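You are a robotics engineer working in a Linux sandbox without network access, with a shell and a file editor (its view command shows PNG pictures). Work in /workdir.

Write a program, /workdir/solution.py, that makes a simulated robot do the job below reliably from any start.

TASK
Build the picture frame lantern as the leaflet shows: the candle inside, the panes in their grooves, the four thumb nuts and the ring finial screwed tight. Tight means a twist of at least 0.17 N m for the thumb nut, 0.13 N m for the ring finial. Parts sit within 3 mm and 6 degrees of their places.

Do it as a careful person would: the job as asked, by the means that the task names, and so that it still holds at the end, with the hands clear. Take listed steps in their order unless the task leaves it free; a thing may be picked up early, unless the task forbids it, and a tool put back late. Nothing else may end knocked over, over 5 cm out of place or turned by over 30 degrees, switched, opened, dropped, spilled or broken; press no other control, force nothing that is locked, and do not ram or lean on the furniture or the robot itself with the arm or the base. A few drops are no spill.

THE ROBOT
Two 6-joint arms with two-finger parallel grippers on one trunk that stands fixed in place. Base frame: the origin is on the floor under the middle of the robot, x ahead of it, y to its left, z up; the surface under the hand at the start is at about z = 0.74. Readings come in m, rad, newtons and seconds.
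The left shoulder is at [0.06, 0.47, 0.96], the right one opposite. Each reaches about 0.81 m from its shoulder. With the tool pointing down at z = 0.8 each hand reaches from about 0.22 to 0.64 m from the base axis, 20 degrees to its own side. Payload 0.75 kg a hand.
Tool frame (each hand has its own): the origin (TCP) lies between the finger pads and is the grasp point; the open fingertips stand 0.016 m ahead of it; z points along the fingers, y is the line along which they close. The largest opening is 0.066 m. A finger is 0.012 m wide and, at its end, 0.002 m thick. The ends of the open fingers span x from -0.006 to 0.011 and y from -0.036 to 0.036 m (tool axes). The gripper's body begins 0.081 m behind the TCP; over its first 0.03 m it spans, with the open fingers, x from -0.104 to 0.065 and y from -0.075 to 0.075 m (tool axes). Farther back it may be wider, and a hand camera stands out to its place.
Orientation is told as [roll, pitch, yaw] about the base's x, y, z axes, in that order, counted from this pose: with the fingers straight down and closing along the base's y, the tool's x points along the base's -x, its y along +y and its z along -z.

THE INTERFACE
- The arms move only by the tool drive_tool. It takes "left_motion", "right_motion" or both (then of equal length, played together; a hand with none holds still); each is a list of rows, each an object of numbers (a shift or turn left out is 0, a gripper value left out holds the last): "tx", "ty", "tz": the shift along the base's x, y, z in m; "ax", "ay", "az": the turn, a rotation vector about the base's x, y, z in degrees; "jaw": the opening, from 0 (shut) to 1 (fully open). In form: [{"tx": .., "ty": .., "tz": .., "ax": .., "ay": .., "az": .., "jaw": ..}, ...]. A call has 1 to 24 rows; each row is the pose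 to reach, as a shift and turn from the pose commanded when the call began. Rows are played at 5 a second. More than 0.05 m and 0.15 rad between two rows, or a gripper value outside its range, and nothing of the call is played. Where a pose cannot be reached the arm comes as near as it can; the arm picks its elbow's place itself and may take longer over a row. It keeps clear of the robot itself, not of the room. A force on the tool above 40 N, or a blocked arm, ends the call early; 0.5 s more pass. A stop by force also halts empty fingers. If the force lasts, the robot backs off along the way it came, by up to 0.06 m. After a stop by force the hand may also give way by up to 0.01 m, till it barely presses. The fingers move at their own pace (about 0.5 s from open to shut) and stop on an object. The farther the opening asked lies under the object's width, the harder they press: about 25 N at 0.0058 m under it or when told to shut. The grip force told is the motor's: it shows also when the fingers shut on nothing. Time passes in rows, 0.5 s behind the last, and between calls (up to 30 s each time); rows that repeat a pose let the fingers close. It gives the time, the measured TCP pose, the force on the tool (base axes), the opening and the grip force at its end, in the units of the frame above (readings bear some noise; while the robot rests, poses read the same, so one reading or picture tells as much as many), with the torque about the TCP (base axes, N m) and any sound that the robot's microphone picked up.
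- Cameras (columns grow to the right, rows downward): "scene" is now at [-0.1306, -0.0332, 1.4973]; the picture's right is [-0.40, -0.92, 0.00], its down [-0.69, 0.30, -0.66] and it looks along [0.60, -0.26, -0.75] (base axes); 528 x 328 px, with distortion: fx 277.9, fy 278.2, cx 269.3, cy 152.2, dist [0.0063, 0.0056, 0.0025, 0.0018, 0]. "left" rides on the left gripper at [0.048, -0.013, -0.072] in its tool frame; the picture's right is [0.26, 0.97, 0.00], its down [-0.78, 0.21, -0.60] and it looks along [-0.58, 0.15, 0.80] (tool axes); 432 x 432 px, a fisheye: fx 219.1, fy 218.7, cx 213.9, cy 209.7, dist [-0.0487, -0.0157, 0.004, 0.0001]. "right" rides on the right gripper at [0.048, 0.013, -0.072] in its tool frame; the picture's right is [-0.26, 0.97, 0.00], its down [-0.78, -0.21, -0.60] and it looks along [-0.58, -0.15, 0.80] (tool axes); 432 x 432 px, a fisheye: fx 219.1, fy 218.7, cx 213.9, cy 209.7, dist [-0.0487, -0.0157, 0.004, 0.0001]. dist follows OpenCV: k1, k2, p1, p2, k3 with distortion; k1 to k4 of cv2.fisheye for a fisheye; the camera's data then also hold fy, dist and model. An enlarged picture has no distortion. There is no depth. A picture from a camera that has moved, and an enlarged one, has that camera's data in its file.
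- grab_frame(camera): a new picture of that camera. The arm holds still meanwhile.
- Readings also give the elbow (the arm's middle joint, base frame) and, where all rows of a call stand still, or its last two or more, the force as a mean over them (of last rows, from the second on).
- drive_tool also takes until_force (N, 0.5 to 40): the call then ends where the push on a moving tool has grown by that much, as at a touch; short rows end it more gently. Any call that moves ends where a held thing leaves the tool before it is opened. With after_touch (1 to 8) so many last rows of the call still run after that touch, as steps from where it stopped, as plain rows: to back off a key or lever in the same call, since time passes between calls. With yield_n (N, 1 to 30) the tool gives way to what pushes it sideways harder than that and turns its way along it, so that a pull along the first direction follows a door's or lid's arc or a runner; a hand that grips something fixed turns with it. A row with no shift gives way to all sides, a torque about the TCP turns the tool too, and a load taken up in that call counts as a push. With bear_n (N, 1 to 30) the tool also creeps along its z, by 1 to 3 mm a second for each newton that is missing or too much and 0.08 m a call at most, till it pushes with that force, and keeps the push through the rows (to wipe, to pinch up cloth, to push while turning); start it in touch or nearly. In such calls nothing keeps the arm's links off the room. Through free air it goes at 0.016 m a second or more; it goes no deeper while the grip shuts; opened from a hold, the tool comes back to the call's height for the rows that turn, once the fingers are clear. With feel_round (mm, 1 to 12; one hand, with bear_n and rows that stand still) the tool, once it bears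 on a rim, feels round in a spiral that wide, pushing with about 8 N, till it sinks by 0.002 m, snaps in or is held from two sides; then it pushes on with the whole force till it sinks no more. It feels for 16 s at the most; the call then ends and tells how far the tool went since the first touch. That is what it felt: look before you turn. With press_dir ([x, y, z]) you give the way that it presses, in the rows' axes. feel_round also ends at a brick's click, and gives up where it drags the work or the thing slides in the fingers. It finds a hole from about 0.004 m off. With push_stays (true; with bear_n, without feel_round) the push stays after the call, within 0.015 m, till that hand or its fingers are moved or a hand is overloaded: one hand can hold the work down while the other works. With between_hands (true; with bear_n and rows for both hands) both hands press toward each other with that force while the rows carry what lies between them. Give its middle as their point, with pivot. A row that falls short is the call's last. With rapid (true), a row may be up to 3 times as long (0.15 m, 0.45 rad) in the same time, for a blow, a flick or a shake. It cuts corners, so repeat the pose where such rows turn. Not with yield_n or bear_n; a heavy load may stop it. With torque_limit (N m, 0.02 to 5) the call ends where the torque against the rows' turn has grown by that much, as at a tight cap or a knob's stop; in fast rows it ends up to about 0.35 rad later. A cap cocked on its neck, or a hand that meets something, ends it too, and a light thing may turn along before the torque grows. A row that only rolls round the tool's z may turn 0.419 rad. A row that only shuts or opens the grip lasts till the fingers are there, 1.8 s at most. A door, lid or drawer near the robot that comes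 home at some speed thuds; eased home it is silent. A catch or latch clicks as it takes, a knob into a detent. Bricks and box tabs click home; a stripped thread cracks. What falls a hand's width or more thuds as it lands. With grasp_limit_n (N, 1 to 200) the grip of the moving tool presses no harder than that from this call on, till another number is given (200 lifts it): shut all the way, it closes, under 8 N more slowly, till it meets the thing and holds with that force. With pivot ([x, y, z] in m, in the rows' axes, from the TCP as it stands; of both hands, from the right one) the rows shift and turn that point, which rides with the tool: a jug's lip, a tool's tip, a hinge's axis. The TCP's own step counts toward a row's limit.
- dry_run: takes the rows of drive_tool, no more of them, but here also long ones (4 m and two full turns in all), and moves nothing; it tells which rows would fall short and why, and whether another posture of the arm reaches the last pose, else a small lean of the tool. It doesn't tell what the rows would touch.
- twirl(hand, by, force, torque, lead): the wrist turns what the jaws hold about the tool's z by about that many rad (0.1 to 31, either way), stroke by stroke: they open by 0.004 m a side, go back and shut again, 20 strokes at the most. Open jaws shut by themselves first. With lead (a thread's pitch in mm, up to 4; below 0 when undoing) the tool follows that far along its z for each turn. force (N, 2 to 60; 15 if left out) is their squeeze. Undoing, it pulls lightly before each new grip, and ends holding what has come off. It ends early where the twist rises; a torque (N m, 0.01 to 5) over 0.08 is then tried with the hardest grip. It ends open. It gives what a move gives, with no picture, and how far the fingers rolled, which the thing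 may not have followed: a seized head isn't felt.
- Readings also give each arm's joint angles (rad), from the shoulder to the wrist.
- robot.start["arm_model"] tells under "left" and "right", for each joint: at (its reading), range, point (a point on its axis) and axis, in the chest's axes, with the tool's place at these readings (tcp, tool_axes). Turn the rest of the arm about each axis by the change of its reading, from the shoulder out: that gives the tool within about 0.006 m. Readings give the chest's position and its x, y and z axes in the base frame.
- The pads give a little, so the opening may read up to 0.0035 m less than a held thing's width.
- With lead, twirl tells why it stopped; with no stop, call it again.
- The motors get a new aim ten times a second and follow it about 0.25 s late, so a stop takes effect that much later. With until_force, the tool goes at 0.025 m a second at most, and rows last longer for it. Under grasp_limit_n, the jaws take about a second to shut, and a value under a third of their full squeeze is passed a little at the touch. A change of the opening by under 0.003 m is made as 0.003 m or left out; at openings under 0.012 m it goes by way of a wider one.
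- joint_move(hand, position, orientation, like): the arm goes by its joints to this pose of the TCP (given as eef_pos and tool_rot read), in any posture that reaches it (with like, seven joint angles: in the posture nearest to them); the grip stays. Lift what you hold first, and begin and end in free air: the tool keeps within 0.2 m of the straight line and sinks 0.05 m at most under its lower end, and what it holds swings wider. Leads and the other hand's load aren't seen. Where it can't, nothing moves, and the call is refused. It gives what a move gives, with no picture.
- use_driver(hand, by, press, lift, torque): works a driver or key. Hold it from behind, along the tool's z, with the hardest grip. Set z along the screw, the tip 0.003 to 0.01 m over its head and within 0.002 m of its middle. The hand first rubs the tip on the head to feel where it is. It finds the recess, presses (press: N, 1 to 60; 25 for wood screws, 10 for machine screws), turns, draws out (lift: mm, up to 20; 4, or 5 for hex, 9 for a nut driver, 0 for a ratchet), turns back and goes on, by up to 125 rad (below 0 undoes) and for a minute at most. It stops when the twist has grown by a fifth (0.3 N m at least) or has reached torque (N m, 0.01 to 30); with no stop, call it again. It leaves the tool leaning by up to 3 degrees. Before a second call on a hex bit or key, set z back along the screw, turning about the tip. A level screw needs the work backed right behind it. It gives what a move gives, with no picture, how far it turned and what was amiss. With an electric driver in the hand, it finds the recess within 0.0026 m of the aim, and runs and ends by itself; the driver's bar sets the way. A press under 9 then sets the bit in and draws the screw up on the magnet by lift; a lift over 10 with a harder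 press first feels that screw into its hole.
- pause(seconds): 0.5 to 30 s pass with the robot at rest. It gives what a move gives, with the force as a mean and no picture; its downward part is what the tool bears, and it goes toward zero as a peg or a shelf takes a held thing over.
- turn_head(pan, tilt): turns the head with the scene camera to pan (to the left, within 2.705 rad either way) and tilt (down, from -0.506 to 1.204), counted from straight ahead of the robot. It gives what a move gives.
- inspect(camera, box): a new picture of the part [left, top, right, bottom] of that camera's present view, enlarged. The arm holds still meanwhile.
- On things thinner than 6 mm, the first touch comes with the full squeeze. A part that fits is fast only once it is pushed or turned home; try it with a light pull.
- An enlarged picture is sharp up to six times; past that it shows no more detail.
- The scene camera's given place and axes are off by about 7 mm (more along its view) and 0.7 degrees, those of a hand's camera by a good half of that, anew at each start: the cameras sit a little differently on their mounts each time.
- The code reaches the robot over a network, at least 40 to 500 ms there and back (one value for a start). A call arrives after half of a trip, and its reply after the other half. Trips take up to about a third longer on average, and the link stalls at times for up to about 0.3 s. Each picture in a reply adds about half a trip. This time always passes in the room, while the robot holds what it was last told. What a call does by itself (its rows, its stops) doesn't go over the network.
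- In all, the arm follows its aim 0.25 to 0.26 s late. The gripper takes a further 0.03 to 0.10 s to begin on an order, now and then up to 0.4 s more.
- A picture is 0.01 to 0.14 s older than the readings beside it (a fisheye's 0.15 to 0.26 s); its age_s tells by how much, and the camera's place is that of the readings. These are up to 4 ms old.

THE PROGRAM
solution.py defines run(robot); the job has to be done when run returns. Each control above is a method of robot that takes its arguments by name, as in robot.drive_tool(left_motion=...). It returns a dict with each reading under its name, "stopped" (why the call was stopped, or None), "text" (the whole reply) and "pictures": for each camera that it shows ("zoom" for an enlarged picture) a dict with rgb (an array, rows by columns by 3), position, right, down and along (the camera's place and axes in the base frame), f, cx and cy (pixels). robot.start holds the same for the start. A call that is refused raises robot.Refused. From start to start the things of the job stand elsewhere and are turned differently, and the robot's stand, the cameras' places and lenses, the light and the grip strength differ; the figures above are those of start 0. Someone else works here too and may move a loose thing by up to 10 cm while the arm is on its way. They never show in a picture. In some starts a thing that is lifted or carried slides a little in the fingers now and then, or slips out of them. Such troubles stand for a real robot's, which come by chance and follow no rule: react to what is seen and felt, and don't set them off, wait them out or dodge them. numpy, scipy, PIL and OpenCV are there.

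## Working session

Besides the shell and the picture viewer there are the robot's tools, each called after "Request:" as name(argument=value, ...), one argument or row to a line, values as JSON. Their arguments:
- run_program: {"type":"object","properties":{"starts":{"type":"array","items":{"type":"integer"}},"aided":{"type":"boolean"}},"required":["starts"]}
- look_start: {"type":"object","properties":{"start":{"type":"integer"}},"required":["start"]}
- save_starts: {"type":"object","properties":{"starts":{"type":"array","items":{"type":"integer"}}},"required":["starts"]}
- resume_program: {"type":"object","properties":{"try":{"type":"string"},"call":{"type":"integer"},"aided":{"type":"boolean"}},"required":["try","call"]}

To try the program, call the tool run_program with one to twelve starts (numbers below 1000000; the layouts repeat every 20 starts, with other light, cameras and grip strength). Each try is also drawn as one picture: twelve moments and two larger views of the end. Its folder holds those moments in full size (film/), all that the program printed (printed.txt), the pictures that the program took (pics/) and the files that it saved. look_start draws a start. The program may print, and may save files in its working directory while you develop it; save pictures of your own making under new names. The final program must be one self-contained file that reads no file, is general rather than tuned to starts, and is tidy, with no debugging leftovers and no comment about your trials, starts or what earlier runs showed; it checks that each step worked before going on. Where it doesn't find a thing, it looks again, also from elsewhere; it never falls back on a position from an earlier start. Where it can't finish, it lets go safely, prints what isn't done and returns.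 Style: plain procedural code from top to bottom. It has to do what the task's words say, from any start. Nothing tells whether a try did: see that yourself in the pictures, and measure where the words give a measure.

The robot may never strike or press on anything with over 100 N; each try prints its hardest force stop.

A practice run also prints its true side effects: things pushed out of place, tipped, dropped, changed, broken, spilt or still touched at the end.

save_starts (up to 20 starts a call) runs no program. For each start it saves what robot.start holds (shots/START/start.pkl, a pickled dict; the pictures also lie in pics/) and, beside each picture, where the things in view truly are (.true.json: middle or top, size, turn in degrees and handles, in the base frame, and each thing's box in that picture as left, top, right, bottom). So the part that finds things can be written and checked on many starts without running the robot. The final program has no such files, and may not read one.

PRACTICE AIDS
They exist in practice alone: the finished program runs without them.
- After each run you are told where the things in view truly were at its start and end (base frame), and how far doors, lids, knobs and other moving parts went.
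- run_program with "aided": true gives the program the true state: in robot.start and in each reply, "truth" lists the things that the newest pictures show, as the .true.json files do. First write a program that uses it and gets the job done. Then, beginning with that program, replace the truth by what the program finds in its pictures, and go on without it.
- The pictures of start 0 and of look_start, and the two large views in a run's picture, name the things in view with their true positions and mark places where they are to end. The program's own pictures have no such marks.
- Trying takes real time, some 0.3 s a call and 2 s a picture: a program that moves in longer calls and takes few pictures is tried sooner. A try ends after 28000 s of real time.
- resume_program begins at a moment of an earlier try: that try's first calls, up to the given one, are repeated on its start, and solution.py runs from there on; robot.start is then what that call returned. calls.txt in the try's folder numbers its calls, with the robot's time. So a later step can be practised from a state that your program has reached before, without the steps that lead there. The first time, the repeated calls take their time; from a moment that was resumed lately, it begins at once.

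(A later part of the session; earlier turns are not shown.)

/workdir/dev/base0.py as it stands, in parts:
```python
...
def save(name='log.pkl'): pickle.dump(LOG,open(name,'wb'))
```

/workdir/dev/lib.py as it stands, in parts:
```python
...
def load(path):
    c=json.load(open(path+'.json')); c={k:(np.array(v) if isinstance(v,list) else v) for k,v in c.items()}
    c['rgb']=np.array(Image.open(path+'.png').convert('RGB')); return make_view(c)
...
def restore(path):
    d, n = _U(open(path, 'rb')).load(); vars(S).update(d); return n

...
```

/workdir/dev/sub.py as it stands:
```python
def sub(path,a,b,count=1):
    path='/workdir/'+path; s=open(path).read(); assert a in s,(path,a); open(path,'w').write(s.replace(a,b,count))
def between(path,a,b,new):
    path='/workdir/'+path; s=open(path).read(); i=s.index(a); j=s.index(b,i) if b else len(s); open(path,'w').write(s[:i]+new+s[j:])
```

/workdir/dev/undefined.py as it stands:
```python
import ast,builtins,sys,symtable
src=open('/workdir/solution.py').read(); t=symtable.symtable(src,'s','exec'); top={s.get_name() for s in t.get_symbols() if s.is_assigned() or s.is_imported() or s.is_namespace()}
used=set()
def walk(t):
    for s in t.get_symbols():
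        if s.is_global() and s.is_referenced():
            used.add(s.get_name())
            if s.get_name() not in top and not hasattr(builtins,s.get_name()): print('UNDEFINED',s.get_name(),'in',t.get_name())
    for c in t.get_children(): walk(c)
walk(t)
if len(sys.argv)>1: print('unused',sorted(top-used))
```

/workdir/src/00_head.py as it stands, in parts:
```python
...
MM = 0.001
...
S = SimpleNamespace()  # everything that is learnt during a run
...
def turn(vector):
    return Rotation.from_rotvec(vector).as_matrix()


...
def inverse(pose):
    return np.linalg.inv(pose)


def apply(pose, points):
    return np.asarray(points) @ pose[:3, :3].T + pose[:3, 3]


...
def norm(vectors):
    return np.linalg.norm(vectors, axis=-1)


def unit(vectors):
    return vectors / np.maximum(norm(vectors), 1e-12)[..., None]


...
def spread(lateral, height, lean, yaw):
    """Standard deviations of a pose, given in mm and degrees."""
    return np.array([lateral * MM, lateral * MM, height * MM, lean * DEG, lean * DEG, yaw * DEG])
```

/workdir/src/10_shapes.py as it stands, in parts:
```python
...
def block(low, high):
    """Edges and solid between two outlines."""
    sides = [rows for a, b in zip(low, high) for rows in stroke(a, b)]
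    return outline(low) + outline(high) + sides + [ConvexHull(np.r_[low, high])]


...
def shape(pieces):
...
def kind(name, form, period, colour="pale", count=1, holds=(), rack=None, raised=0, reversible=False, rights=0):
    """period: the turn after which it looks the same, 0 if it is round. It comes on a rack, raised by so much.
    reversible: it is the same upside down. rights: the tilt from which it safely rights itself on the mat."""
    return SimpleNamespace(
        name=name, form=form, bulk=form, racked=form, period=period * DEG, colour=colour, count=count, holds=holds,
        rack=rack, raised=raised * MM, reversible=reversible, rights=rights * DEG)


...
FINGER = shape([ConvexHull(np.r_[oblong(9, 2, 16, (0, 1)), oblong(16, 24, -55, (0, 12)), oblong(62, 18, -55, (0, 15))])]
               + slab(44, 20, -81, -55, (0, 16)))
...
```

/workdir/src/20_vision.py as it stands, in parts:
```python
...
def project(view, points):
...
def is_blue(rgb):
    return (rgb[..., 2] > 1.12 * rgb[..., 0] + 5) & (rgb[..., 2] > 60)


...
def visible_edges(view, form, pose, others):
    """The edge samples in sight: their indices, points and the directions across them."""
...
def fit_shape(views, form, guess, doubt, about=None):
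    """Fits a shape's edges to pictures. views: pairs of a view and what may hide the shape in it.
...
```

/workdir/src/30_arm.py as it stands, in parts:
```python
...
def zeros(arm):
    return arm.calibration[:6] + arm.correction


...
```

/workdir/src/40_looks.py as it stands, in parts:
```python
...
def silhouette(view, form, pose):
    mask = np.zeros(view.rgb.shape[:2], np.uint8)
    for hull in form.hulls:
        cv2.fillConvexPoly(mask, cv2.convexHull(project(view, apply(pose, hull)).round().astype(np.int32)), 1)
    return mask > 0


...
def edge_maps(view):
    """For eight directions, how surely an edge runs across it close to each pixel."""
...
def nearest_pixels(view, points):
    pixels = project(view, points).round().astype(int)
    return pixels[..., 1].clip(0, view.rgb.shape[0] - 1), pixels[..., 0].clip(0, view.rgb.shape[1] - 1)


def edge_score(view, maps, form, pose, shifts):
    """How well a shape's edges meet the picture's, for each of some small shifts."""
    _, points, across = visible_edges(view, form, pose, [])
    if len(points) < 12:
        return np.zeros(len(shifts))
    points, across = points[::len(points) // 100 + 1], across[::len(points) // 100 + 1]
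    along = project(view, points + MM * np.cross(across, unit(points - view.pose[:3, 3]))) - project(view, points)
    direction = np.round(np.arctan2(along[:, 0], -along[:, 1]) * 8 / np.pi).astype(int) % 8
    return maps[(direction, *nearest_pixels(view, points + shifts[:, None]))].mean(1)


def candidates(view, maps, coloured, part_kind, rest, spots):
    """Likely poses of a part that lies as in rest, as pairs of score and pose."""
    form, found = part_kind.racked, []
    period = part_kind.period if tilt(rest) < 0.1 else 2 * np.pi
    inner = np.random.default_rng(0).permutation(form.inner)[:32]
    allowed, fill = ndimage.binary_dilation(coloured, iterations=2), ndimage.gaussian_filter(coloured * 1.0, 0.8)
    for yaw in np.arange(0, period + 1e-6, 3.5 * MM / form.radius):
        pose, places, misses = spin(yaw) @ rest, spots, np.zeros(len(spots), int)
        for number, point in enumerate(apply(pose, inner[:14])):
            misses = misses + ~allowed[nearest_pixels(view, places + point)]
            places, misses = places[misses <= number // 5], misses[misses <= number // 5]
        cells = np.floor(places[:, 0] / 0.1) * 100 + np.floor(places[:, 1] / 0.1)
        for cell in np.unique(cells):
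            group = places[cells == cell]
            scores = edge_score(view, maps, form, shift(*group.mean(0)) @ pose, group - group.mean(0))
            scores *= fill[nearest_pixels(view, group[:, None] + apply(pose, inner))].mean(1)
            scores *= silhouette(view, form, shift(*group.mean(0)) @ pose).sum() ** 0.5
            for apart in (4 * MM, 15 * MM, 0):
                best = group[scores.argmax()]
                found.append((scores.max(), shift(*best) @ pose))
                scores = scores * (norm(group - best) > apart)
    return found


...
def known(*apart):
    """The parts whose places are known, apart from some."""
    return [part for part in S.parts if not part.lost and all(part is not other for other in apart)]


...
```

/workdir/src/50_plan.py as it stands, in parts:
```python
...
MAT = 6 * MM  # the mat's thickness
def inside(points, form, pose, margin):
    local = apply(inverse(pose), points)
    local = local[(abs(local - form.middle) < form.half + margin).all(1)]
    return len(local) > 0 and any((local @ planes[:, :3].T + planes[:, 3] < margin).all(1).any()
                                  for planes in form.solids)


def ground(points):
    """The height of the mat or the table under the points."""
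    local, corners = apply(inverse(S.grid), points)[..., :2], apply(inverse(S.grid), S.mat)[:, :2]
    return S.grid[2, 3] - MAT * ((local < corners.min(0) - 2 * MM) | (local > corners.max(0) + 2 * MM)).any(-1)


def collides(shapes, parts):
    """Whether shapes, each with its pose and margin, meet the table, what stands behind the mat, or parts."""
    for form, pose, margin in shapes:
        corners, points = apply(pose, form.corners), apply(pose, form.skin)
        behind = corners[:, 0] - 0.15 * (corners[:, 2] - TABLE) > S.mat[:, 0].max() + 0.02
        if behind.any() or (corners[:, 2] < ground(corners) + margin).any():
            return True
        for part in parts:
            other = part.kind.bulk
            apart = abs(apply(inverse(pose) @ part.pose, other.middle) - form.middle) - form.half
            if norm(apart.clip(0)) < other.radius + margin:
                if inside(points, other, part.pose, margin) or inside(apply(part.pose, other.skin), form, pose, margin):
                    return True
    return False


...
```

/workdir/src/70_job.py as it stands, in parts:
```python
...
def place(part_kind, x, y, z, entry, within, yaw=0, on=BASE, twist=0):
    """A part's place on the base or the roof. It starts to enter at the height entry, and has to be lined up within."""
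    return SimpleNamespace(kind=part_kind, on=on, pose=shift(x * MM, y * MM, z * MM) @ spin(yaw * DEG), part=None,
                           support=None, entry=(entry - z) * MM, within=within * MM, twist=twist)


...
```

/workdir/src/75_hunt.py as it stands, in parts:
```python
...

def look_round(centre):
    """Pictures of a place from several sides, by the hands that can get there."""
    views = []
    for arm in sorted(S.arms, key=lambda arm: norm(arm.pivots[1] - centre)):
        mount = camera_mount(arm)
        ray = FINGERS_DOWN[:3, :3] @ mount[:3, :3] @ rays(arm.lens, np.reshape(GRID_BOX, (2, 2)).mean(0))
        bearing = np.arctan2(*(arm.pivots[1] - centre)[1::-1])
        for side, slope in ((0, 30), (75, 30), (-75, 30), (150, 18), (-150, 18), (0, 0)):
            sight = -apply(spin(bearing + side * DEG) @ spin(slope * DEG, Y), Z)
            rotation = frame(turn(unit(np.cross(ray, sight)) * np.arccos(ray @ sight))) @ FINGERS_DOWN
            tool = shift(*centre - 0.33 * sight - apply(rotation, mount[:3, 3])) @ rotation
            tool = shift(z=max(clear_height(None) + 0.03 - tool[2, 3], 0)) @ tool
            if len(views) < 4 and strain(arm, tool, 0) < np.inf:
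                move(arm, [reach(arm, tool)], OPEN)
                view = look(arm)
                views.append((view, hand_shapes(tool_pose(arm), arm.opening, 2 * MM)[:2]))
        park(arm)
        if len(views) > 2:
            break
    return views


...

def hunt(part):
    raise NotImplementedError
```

View /tmp/m.png

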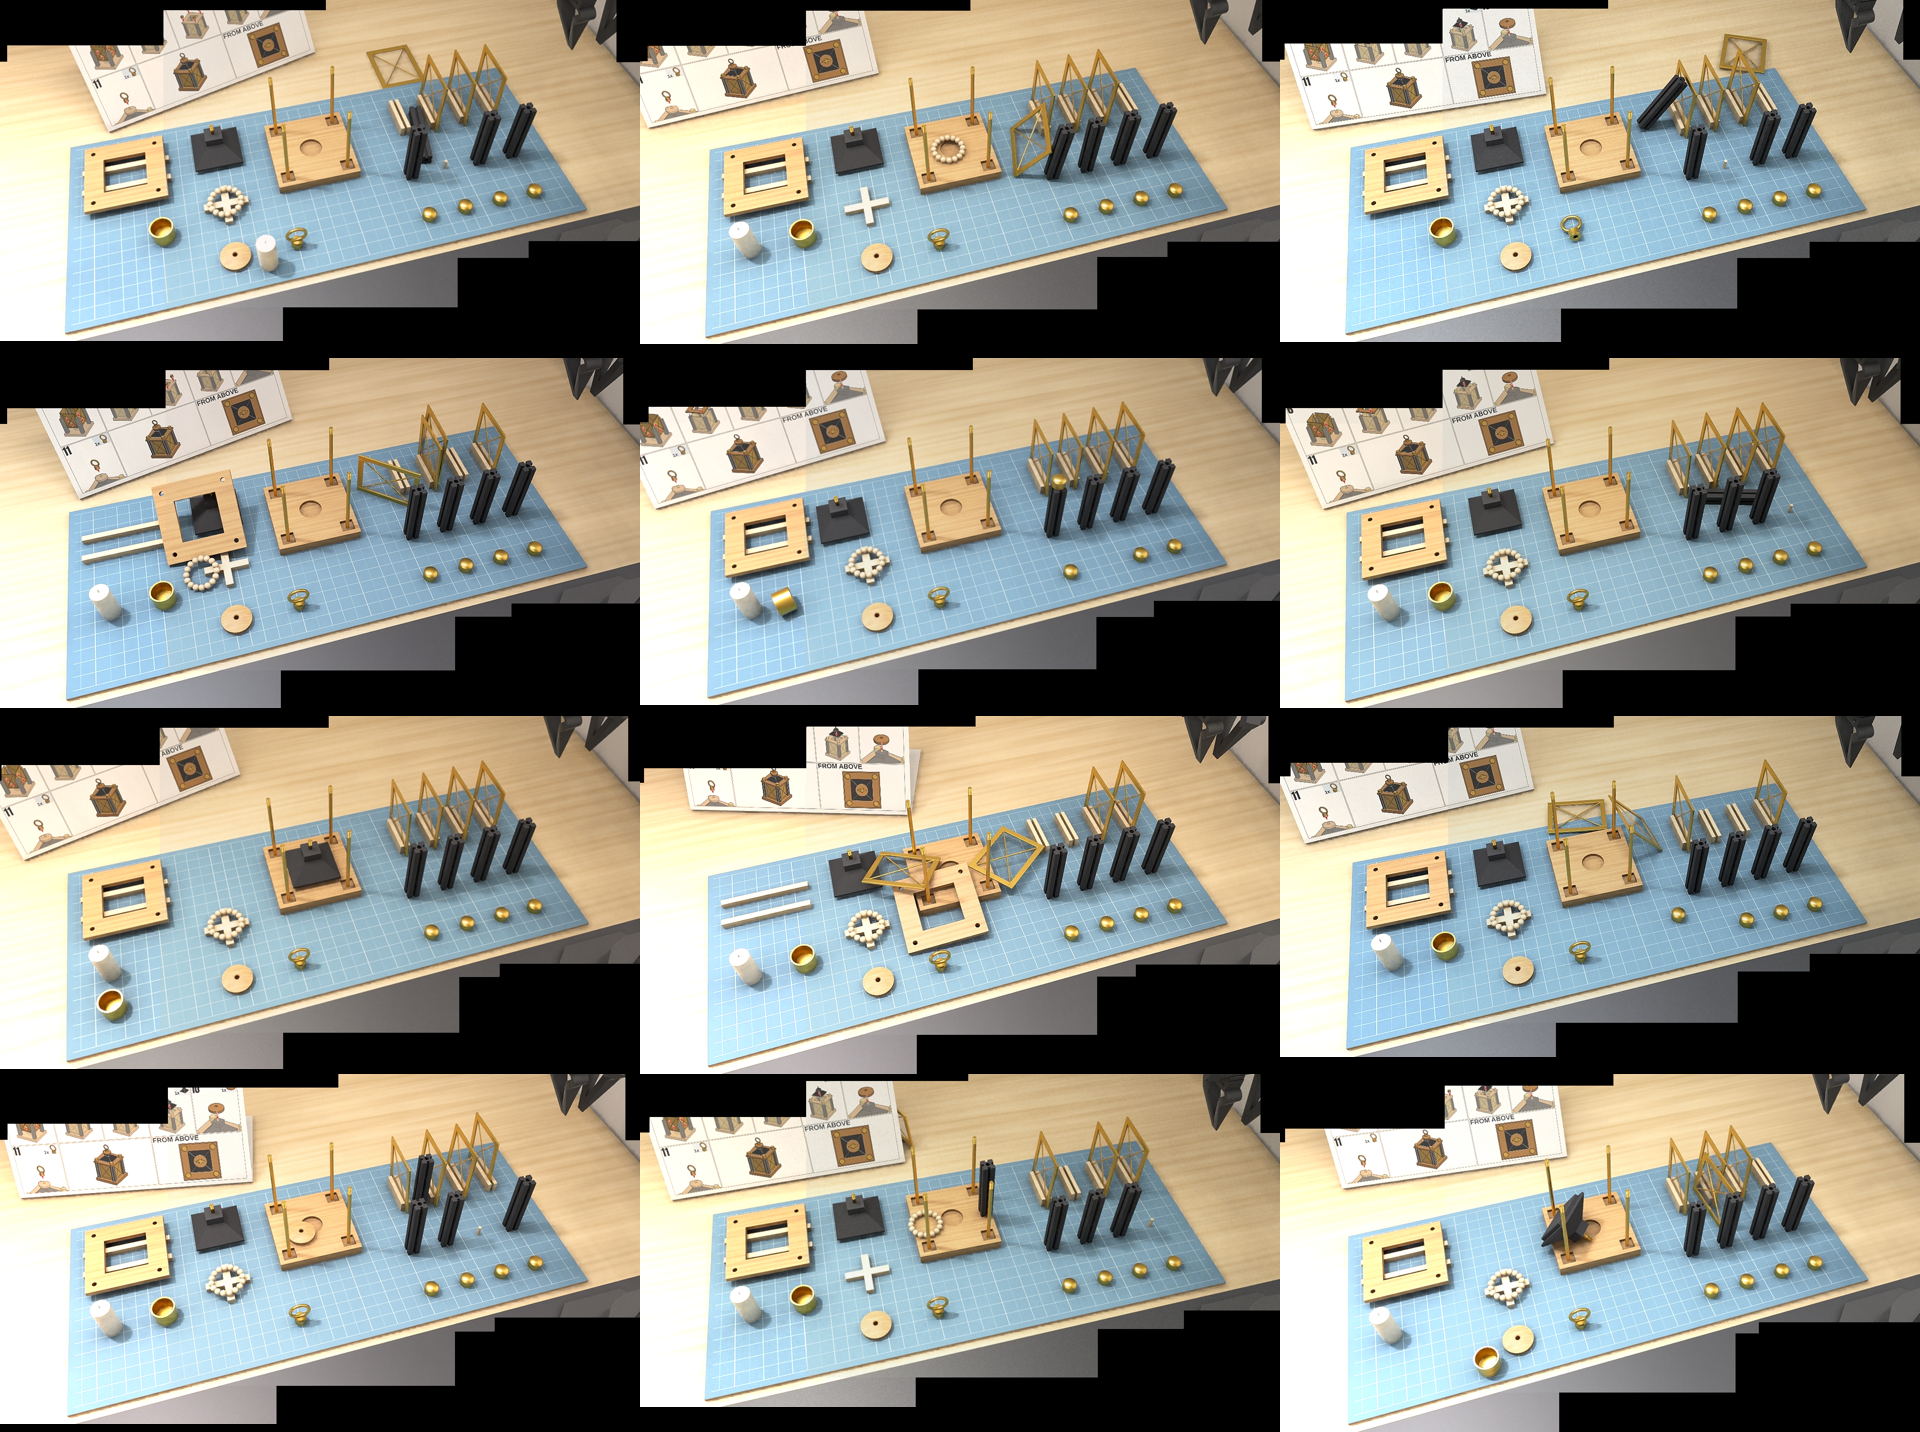

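```bash
cd /workdir/dev && python3 - <<'EOF'
from sub import *
between('src/40_looks.py','def edge_score','def candidates','''def edge_spots(view, points, tangents):
    """Where edge samples lie in the edge maps."""
    along = project(view, points + MM * tangents) - project(view, points)
    direction = np.round(np.arctan2(along[..., 0], -along[..., 1]) * 8 / np.pi).astype(int) % 8
    return direction, *nearest_pixels(view, points)


def edge_score(view, maps, form, pose, shifts):
    """How well a shape's edges meet the picture's, for each of some small shifts."""
    seen, points, _ = visible_edges(view, form, pose, [])
    if len(points) < 12:
        return np.zeros(len(shifts))
    seen, points = seen[::len(points) // 100 + 1], points[::len(points) // 100 + 1]
    direction = edge_spots(view, points, form.edges[seen, 3:6] @ pose[:3, :3].T)[0]
    return maps[(direction, *nearest_pixels(view, points + shifts[:, None]))].mean(1)


''')
between('src/75_hunt.py','def hunt(part)',None,'''def find_news(view, fingers):
    """Notes the edges in a picture that nothing known explains, and for each pixel the odds of an unknown thing."""
    mat = shape(block(S.mat / MM, (S.mat - MAT * Z) / MM))
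    maps = edge_maps(view)
    old, taken = np.zeros(maps.shape, bool), ~silhouette(view, mat, np.eye(4))
    for form, pose in [(part.kind.form, part.pose) for part in known()] + [(mat, np.eye(4))]:
        seen, points, _ = visible_edges(view, form, pose, [])
        tangents, length = form.edges[seen, 3:6] @ pose[:3, :3].T, min(form.radius / 14, 0.03)
        for along in np.linspace(-length, length, int(length / MM) + 2):
            old[edge_spots(view, points + along * tangents, tangents)] = True
        taken |= form is not mat and silhouette(view, form, pose)
    blind = view.rgb[..., 2] == 0
    for form, pose, _ in fingers:
        blind |= silhouette(view, form, pose)
    blind = ndimage.maximum_filter(blind, 11)
    view.news = maps * ~ndimage.maximum_filter(old, (3, 5, 5), mode="wrap") * ~blind
    blue = ndimage.binary_closing(is_blue(view.plain), border_value=1)
    strange = ndimage.binary_opening(~blue & ~ndimage.maximum_filter(taken, 5) & ~blind)
    odds = np.maximum(strange, view.news.max(0)) - ndimage.minimum_filter(blue, 5) * 1.5
    view.odds = np.pad(ndimage.gaussian_filter(ndimage.maximum_filter(odds, 3), 1)[1:-1, 1:-1], 1)


def evidence(views, centre):
    """The odds of an unknown thing in each cell round a place, and the cells."""
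    low = np.maximum(centre - 0.17, S.mat.min(0) - [0.02, 0.06, 0.012])
    high = np.minimum(centre + [0.17, 0.17, 0.24], S.mat.max(0) + [0.06, 0.06, 0.25])
    cells = np.stack(np.meshgrid(*map(np.arange, low, high, [CELL] * 3), indexing="ij"), -1)
    odds = np.mean([view.odds[nearest_pixels(view, cells)] for view, _ in views], 0)
    odds[cells[..., 2] < ground(cells) - CELL] = -1
    for part in known():
        near = norm(cells - apply(part.pose, part.kind.form.middle)) < part.kind.form.radius
        odds[near] -= inside(cells[near], part.kind.form, part.pose, -MM)
    return np.pad(odds[1:-1, 1:-1, 1:-1], 1, constant_values=-1), cells


def placed(points, poses):
    return points @ poses[:, :3, :3].transpose(0, 2, 1) + poses[:, None, :3, 3]


def scatter(form, odds, cells, chance, count):
    """Random poses that put a point of a shape in a likely cell. Half of them stand or lie level."""
    weights = (odds - 0.5 * odds.max()).clip(0).ravel() ** 2
    angles = chance.uniform(0, 2 * np.pi, (count, 3))
    angles[:, 1] = np.arccos(chance.uniform(-1, 1, count))
    angles[::2, 1:] = chance.integers(0, 4, (count // 2, 2)) * np.pi / 2
    poses = np.tile(np.eye(4), (count, 1, 1))
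    poses[:, :3, :3] = Rotation.from_euler("ZYZ", angles).as_matrix()
    spots = cells.reshape(-1, 3)[chance.choice(odds.size, count, p=weights / weights.sum())]
    poses[:, :3, 3] = spots - placed(chance.choice(form.edges[:, :3], (count, 1)), poses)[:, 0]
    return poses


def climb(form, poses, score, chance, sizes, counts):
    """Improves each pose by random steps of shrinking size, while fewer and fewer go on; gives the best first."""
    for size, count in zip(np.geomspace(*sizes, 8), np.geomspace(*counts, 8).astype(int)):
        poses = poses[np.argsort(-score(poses, size))[:count]]
        for _ in range(4):
            trials = np.repeat(poses[:, None], int(np.sqrt(counts[0] / count) * 3), 1)
            steps = chance.normal(size=(*trials.shape[:2], 6)) * size * np.repeat([0.6, 0.8 / form.radius], 3)
            steps[:, 0] = 0
            trials[..., :3, 3] += trials[..., :3, :3] @ form.middle + steps[..., :3]
            trials[..., :3, :3] = turn(steps[..., 3:].reshape(-1, 3)).reshape(len(poses), -1, 3, 3) @ poses[:, None, :3, :3]
            trials[..., :3, 3] -= trials[..., :3, :3] @ form.middle
            poses = trials[np.arange(len(poses)), score(trials.reshape(-1, 4, 4), size).reshape(len(poses), -1).argmax(1)]
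    return poses[np.argsort(-score(poses, sizes[1]))]


def find_anywhere(views, form, centre):
    """The best fit of a shape, in any pose, to what is new in pictures of a place."""
    chance, (odds, cells) = np.random.default_rng(0), evidence(views, centre)
    edges = chance.permutation(form.edges)[:64]
    soft = ndimage.gaussian_filter(ndimage.maximum_filter(odds, 2), 0.7)
    blurred = {blur: [ndimage.gaussian_filter(ndimage.maximum_filter(view.news, (1, blur, blur)), (0.5, blur / 2, blur / 2),
                                              mode="wrap") for view, _ in views] for blur in (1, 3)}

    def filling(poses, size, count=32):
        index = ((placed(edges[:count, :3], poses) - cells[0, 0, 0]) / CELL + 0.5).astype(int)
        return (soft if size > CELL else odds).ravel()[np.ravel_multi_index(index.T, odds.shape, "clip")].mean(0)

    def matching(poses, size):
        points, tangents, total = placed(edges[:, :3], poses), edges[:, 3:6] @ poses[:, :3, :3].transpose(0, 2, 1), 0
        for (view, _), maps in zip(views, blurred[3 if size > 1.2 * MM else 1]):
            sideways = edges[:, 6:] * unit(np.cross(tangents, points - view.pose[:3, 3]))
            total += maps[edge_spots(view, points + sideways, tangents)].mean(1) / len(views)
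        return total + 0.3 * filling(poses, 0)

    poses = np.concatenate([poses[np.argsort(-filling(poses, 1, 16))[:1000]]
                            for poses in (scatter(form, odds, cells, chance, 100000) for _ in range(6))])
    if form.radius > 0.04:
        poses = climb(form, poses, filling, chance, (7 * MM, 2 * MM), (4000, 600))
    poses, fits = climb(form, poses, matching, chance, (3 * MM, 0.5 * MM), (600, 24)), []
    others = [(part.kind.form, part.pose, 0.5 * MM) for part in known()]
    for pose in poses:
        fit = fit_shape([(view, others + fingers) for view, fingers in views], form, pose, spread(1, 1, 1.5, 1.5))
        fit.novelty = matching(fit.pose[None], 0)[0]
        fits.append(fit)
    return fits
''')
sub('src/75_hunt.py','def look_round','CELL = 3 * MM\n\n\ndef look_round')
sub('src/50_plan.py','''    local = apply(inverse(pose), points)
    local = local[(abs(local - form.middle) < form.half + margin).all(1)]
    return len(local) > 0 and any((local @ planes[:, :3].T + planes[:, 3] < margin).all(1).any()
                                  for planes in form.solids)''','''    local = apply(inverse(pose), points)
    near = (abs(local - form.middle) < form.half + margin).all(1)
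    if near.any():
        near[near] = np.any([(local[near] @ planes[:, :3].T + planes[:, 3] < margin).all(1) for planes in form.solids], 0)
    return near''')
sub('src/50_plan.py','''                if inside(points, other, part.pose, margin) or inside(apply(part.pose, other.skin), form, pose, margin):
                    return True''','''                if (inside(points, other, part.pose, margin).any()
                        or inside(apply(part.pose, other.skin), form, pose, margin).any()):
                    return True''')
EOF
cat > hl.py <<'EOF'
from lib import *
def load_case(path):
    restore(path.replace('hunt_','cp_').replace('.pkl','_hunt.pkl')); keep,i=pickle.load(open(path,'rb'))
    views=[(SimpleNamespace(**{**v,'rgb':v['rgb'].astype(np.float32),'slopes':None}),[(FINGER,p,m) for p,m in o]) for v,o in keep]
    part=S.parts[i]; part.lost=True; centre=apply(part.pose,part.kind.form.middle); centre[2]=S.grid[2,3]+0.03
    return views,part,centre,i
EOF
cat > t11.py <<'EOF'
from hl import *
ims=[]
for path in [sorted(glob.glob(f'/workdir/runs/037_start{s}/hunt_*'))[0] for s in (41,49,47)]:
    views,part,centre,i=load_case(path); t=time.time()
    for v,f in views: find_news(v,f)
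    print(part.kind.name,len(views),time.time()-t)
    row=[];row2=[]
    for v,f in views:
        c=project(v,centre).astype(int) if v.rgb.shape[1]>500 else np.array([216,216]); x0,y0=np.clip(c-216,0,np.array(v.rgb.shape[1::-1])-432)
        row.append(v.rgb[y0:y0+432,x0:x0+432]); o=v.odds[y0:y0+432,x0:x0+432]; row2.append(np.stack([o.clip(0)*255,v.news.max(0)[y0:y0+432,x0:x0+432]*255,(-o).clip(0,1)*120],-1))
    for r in (row,row2): ims.append(np.concatenate(r+[0*r[0]]*(5-len(r)),1))
im=Image.fromarray(np.concatenate(ims).clip(0,255).astype(np.uint8)); im.resize((im.width*2//3,im.height*2//3),Image.LANCZOS).save('/tmp/m.png')
EOF
python3 t11.py
```

```text
pane 3 0.7174575328826904
hood 4 0.7520818710327148
pane 5 0.8649613857269287
```

View /tmp/m.png

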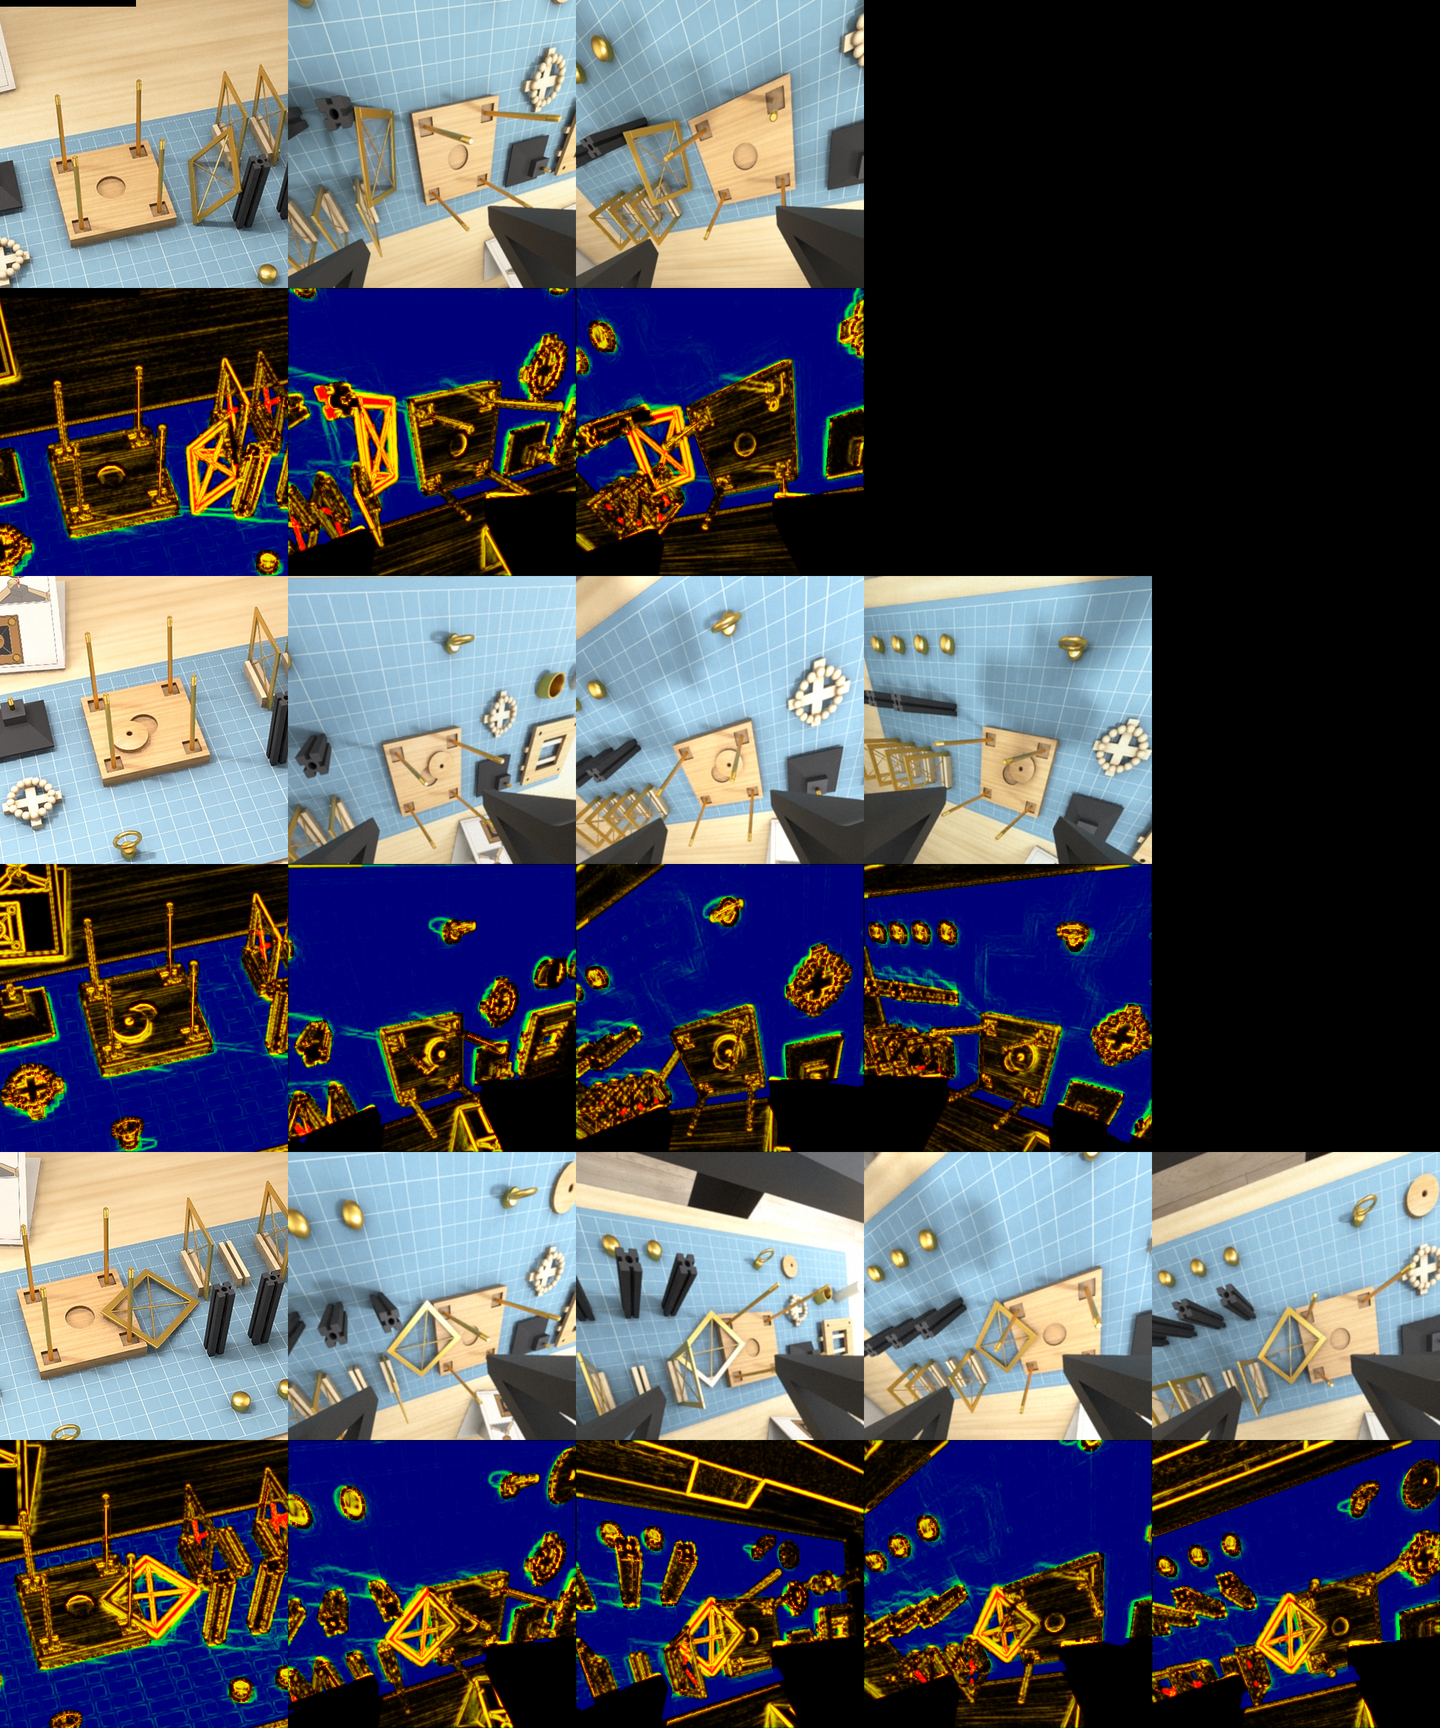

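```bash
cd /workdir; wc -l src/*.py dev/*.py; ls runs | tail -20; cat dev/build.sh
```

```text
    94 src/00_head.py
   193 src/10_shapes.py
   241 src/20_vision.py
   220 src/30_arm.py
   343 src/40_looks.py
   189 src/50_plan.py
   240 src/60_hand.py
   222 src/70_job.py
   140 src/75_hunt.py
   220 src/80_run.py
    15 dev/an1.py
    29 dev/an2.py
     4 dev/an3.py
    41 dev/base0.py
     0 dev/base1.py
    36 dev/cal1.py
    63 dev/d1.py
    45 dev/devtools.py
    80 dev/dims.py
    23 dev/e1.py
    41 dev/e2.py
     9 dev/e3.py
    27 dev/e4.py
     5 dev/e5.py
    25 dev/e6.py
    19 dev/e7.py
    12 dev/e8.py
    23 dev/grips.py
    15 dev/h0.py
     6 dev/hl.py
    25 dev/inject.py
    24 dev/k1.py
    56 dev/lib.py
    29 dev/mock.py
    12 dev/mont.py
    42 dev/p1.py
    31 dev/p2.py
    20 dev/plot.py
    26 dev/prep6.py
    11 dev/r1.py
    13 dev/replay.py
    21 dev/rp.py
     4 dev/sub.py
     9 dev/t1.py
     9 dev/t10.py
    12 dev/t11.py
     7 dev/t2.py
    32 dev/t3.py
    16 dev/t4.py
    31 dev/t5.py
    21 dev/t6.py
    15 dev/t7.py
     9 dev/t8.py
    12 dev/t9.py
    11 dev/undefined.py
    16 dev/v0.py
    83 dev/v1.py
  3217 total
033_start4
034_start21
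034_start22
034_start24
034_start25
034_start26
034_start27
036_start24
037_start40
037_start41
037_start42
037_start43
037_start44
037_start45
037_start46
037_start47
037_start48
037_start49
037_start50
037_start51
#!/bin/bash
# usage: build.sh [experiment file]
cd /workdir
cat src/*.py > solution.py
if [ -n "$1" ]; then cat dev/devtools.py "$1" >> solution.py; fi
python3 -c "import ast;ast.parse(open('/workdir/solution.py').read())"
python3 dev/undefined.py
```

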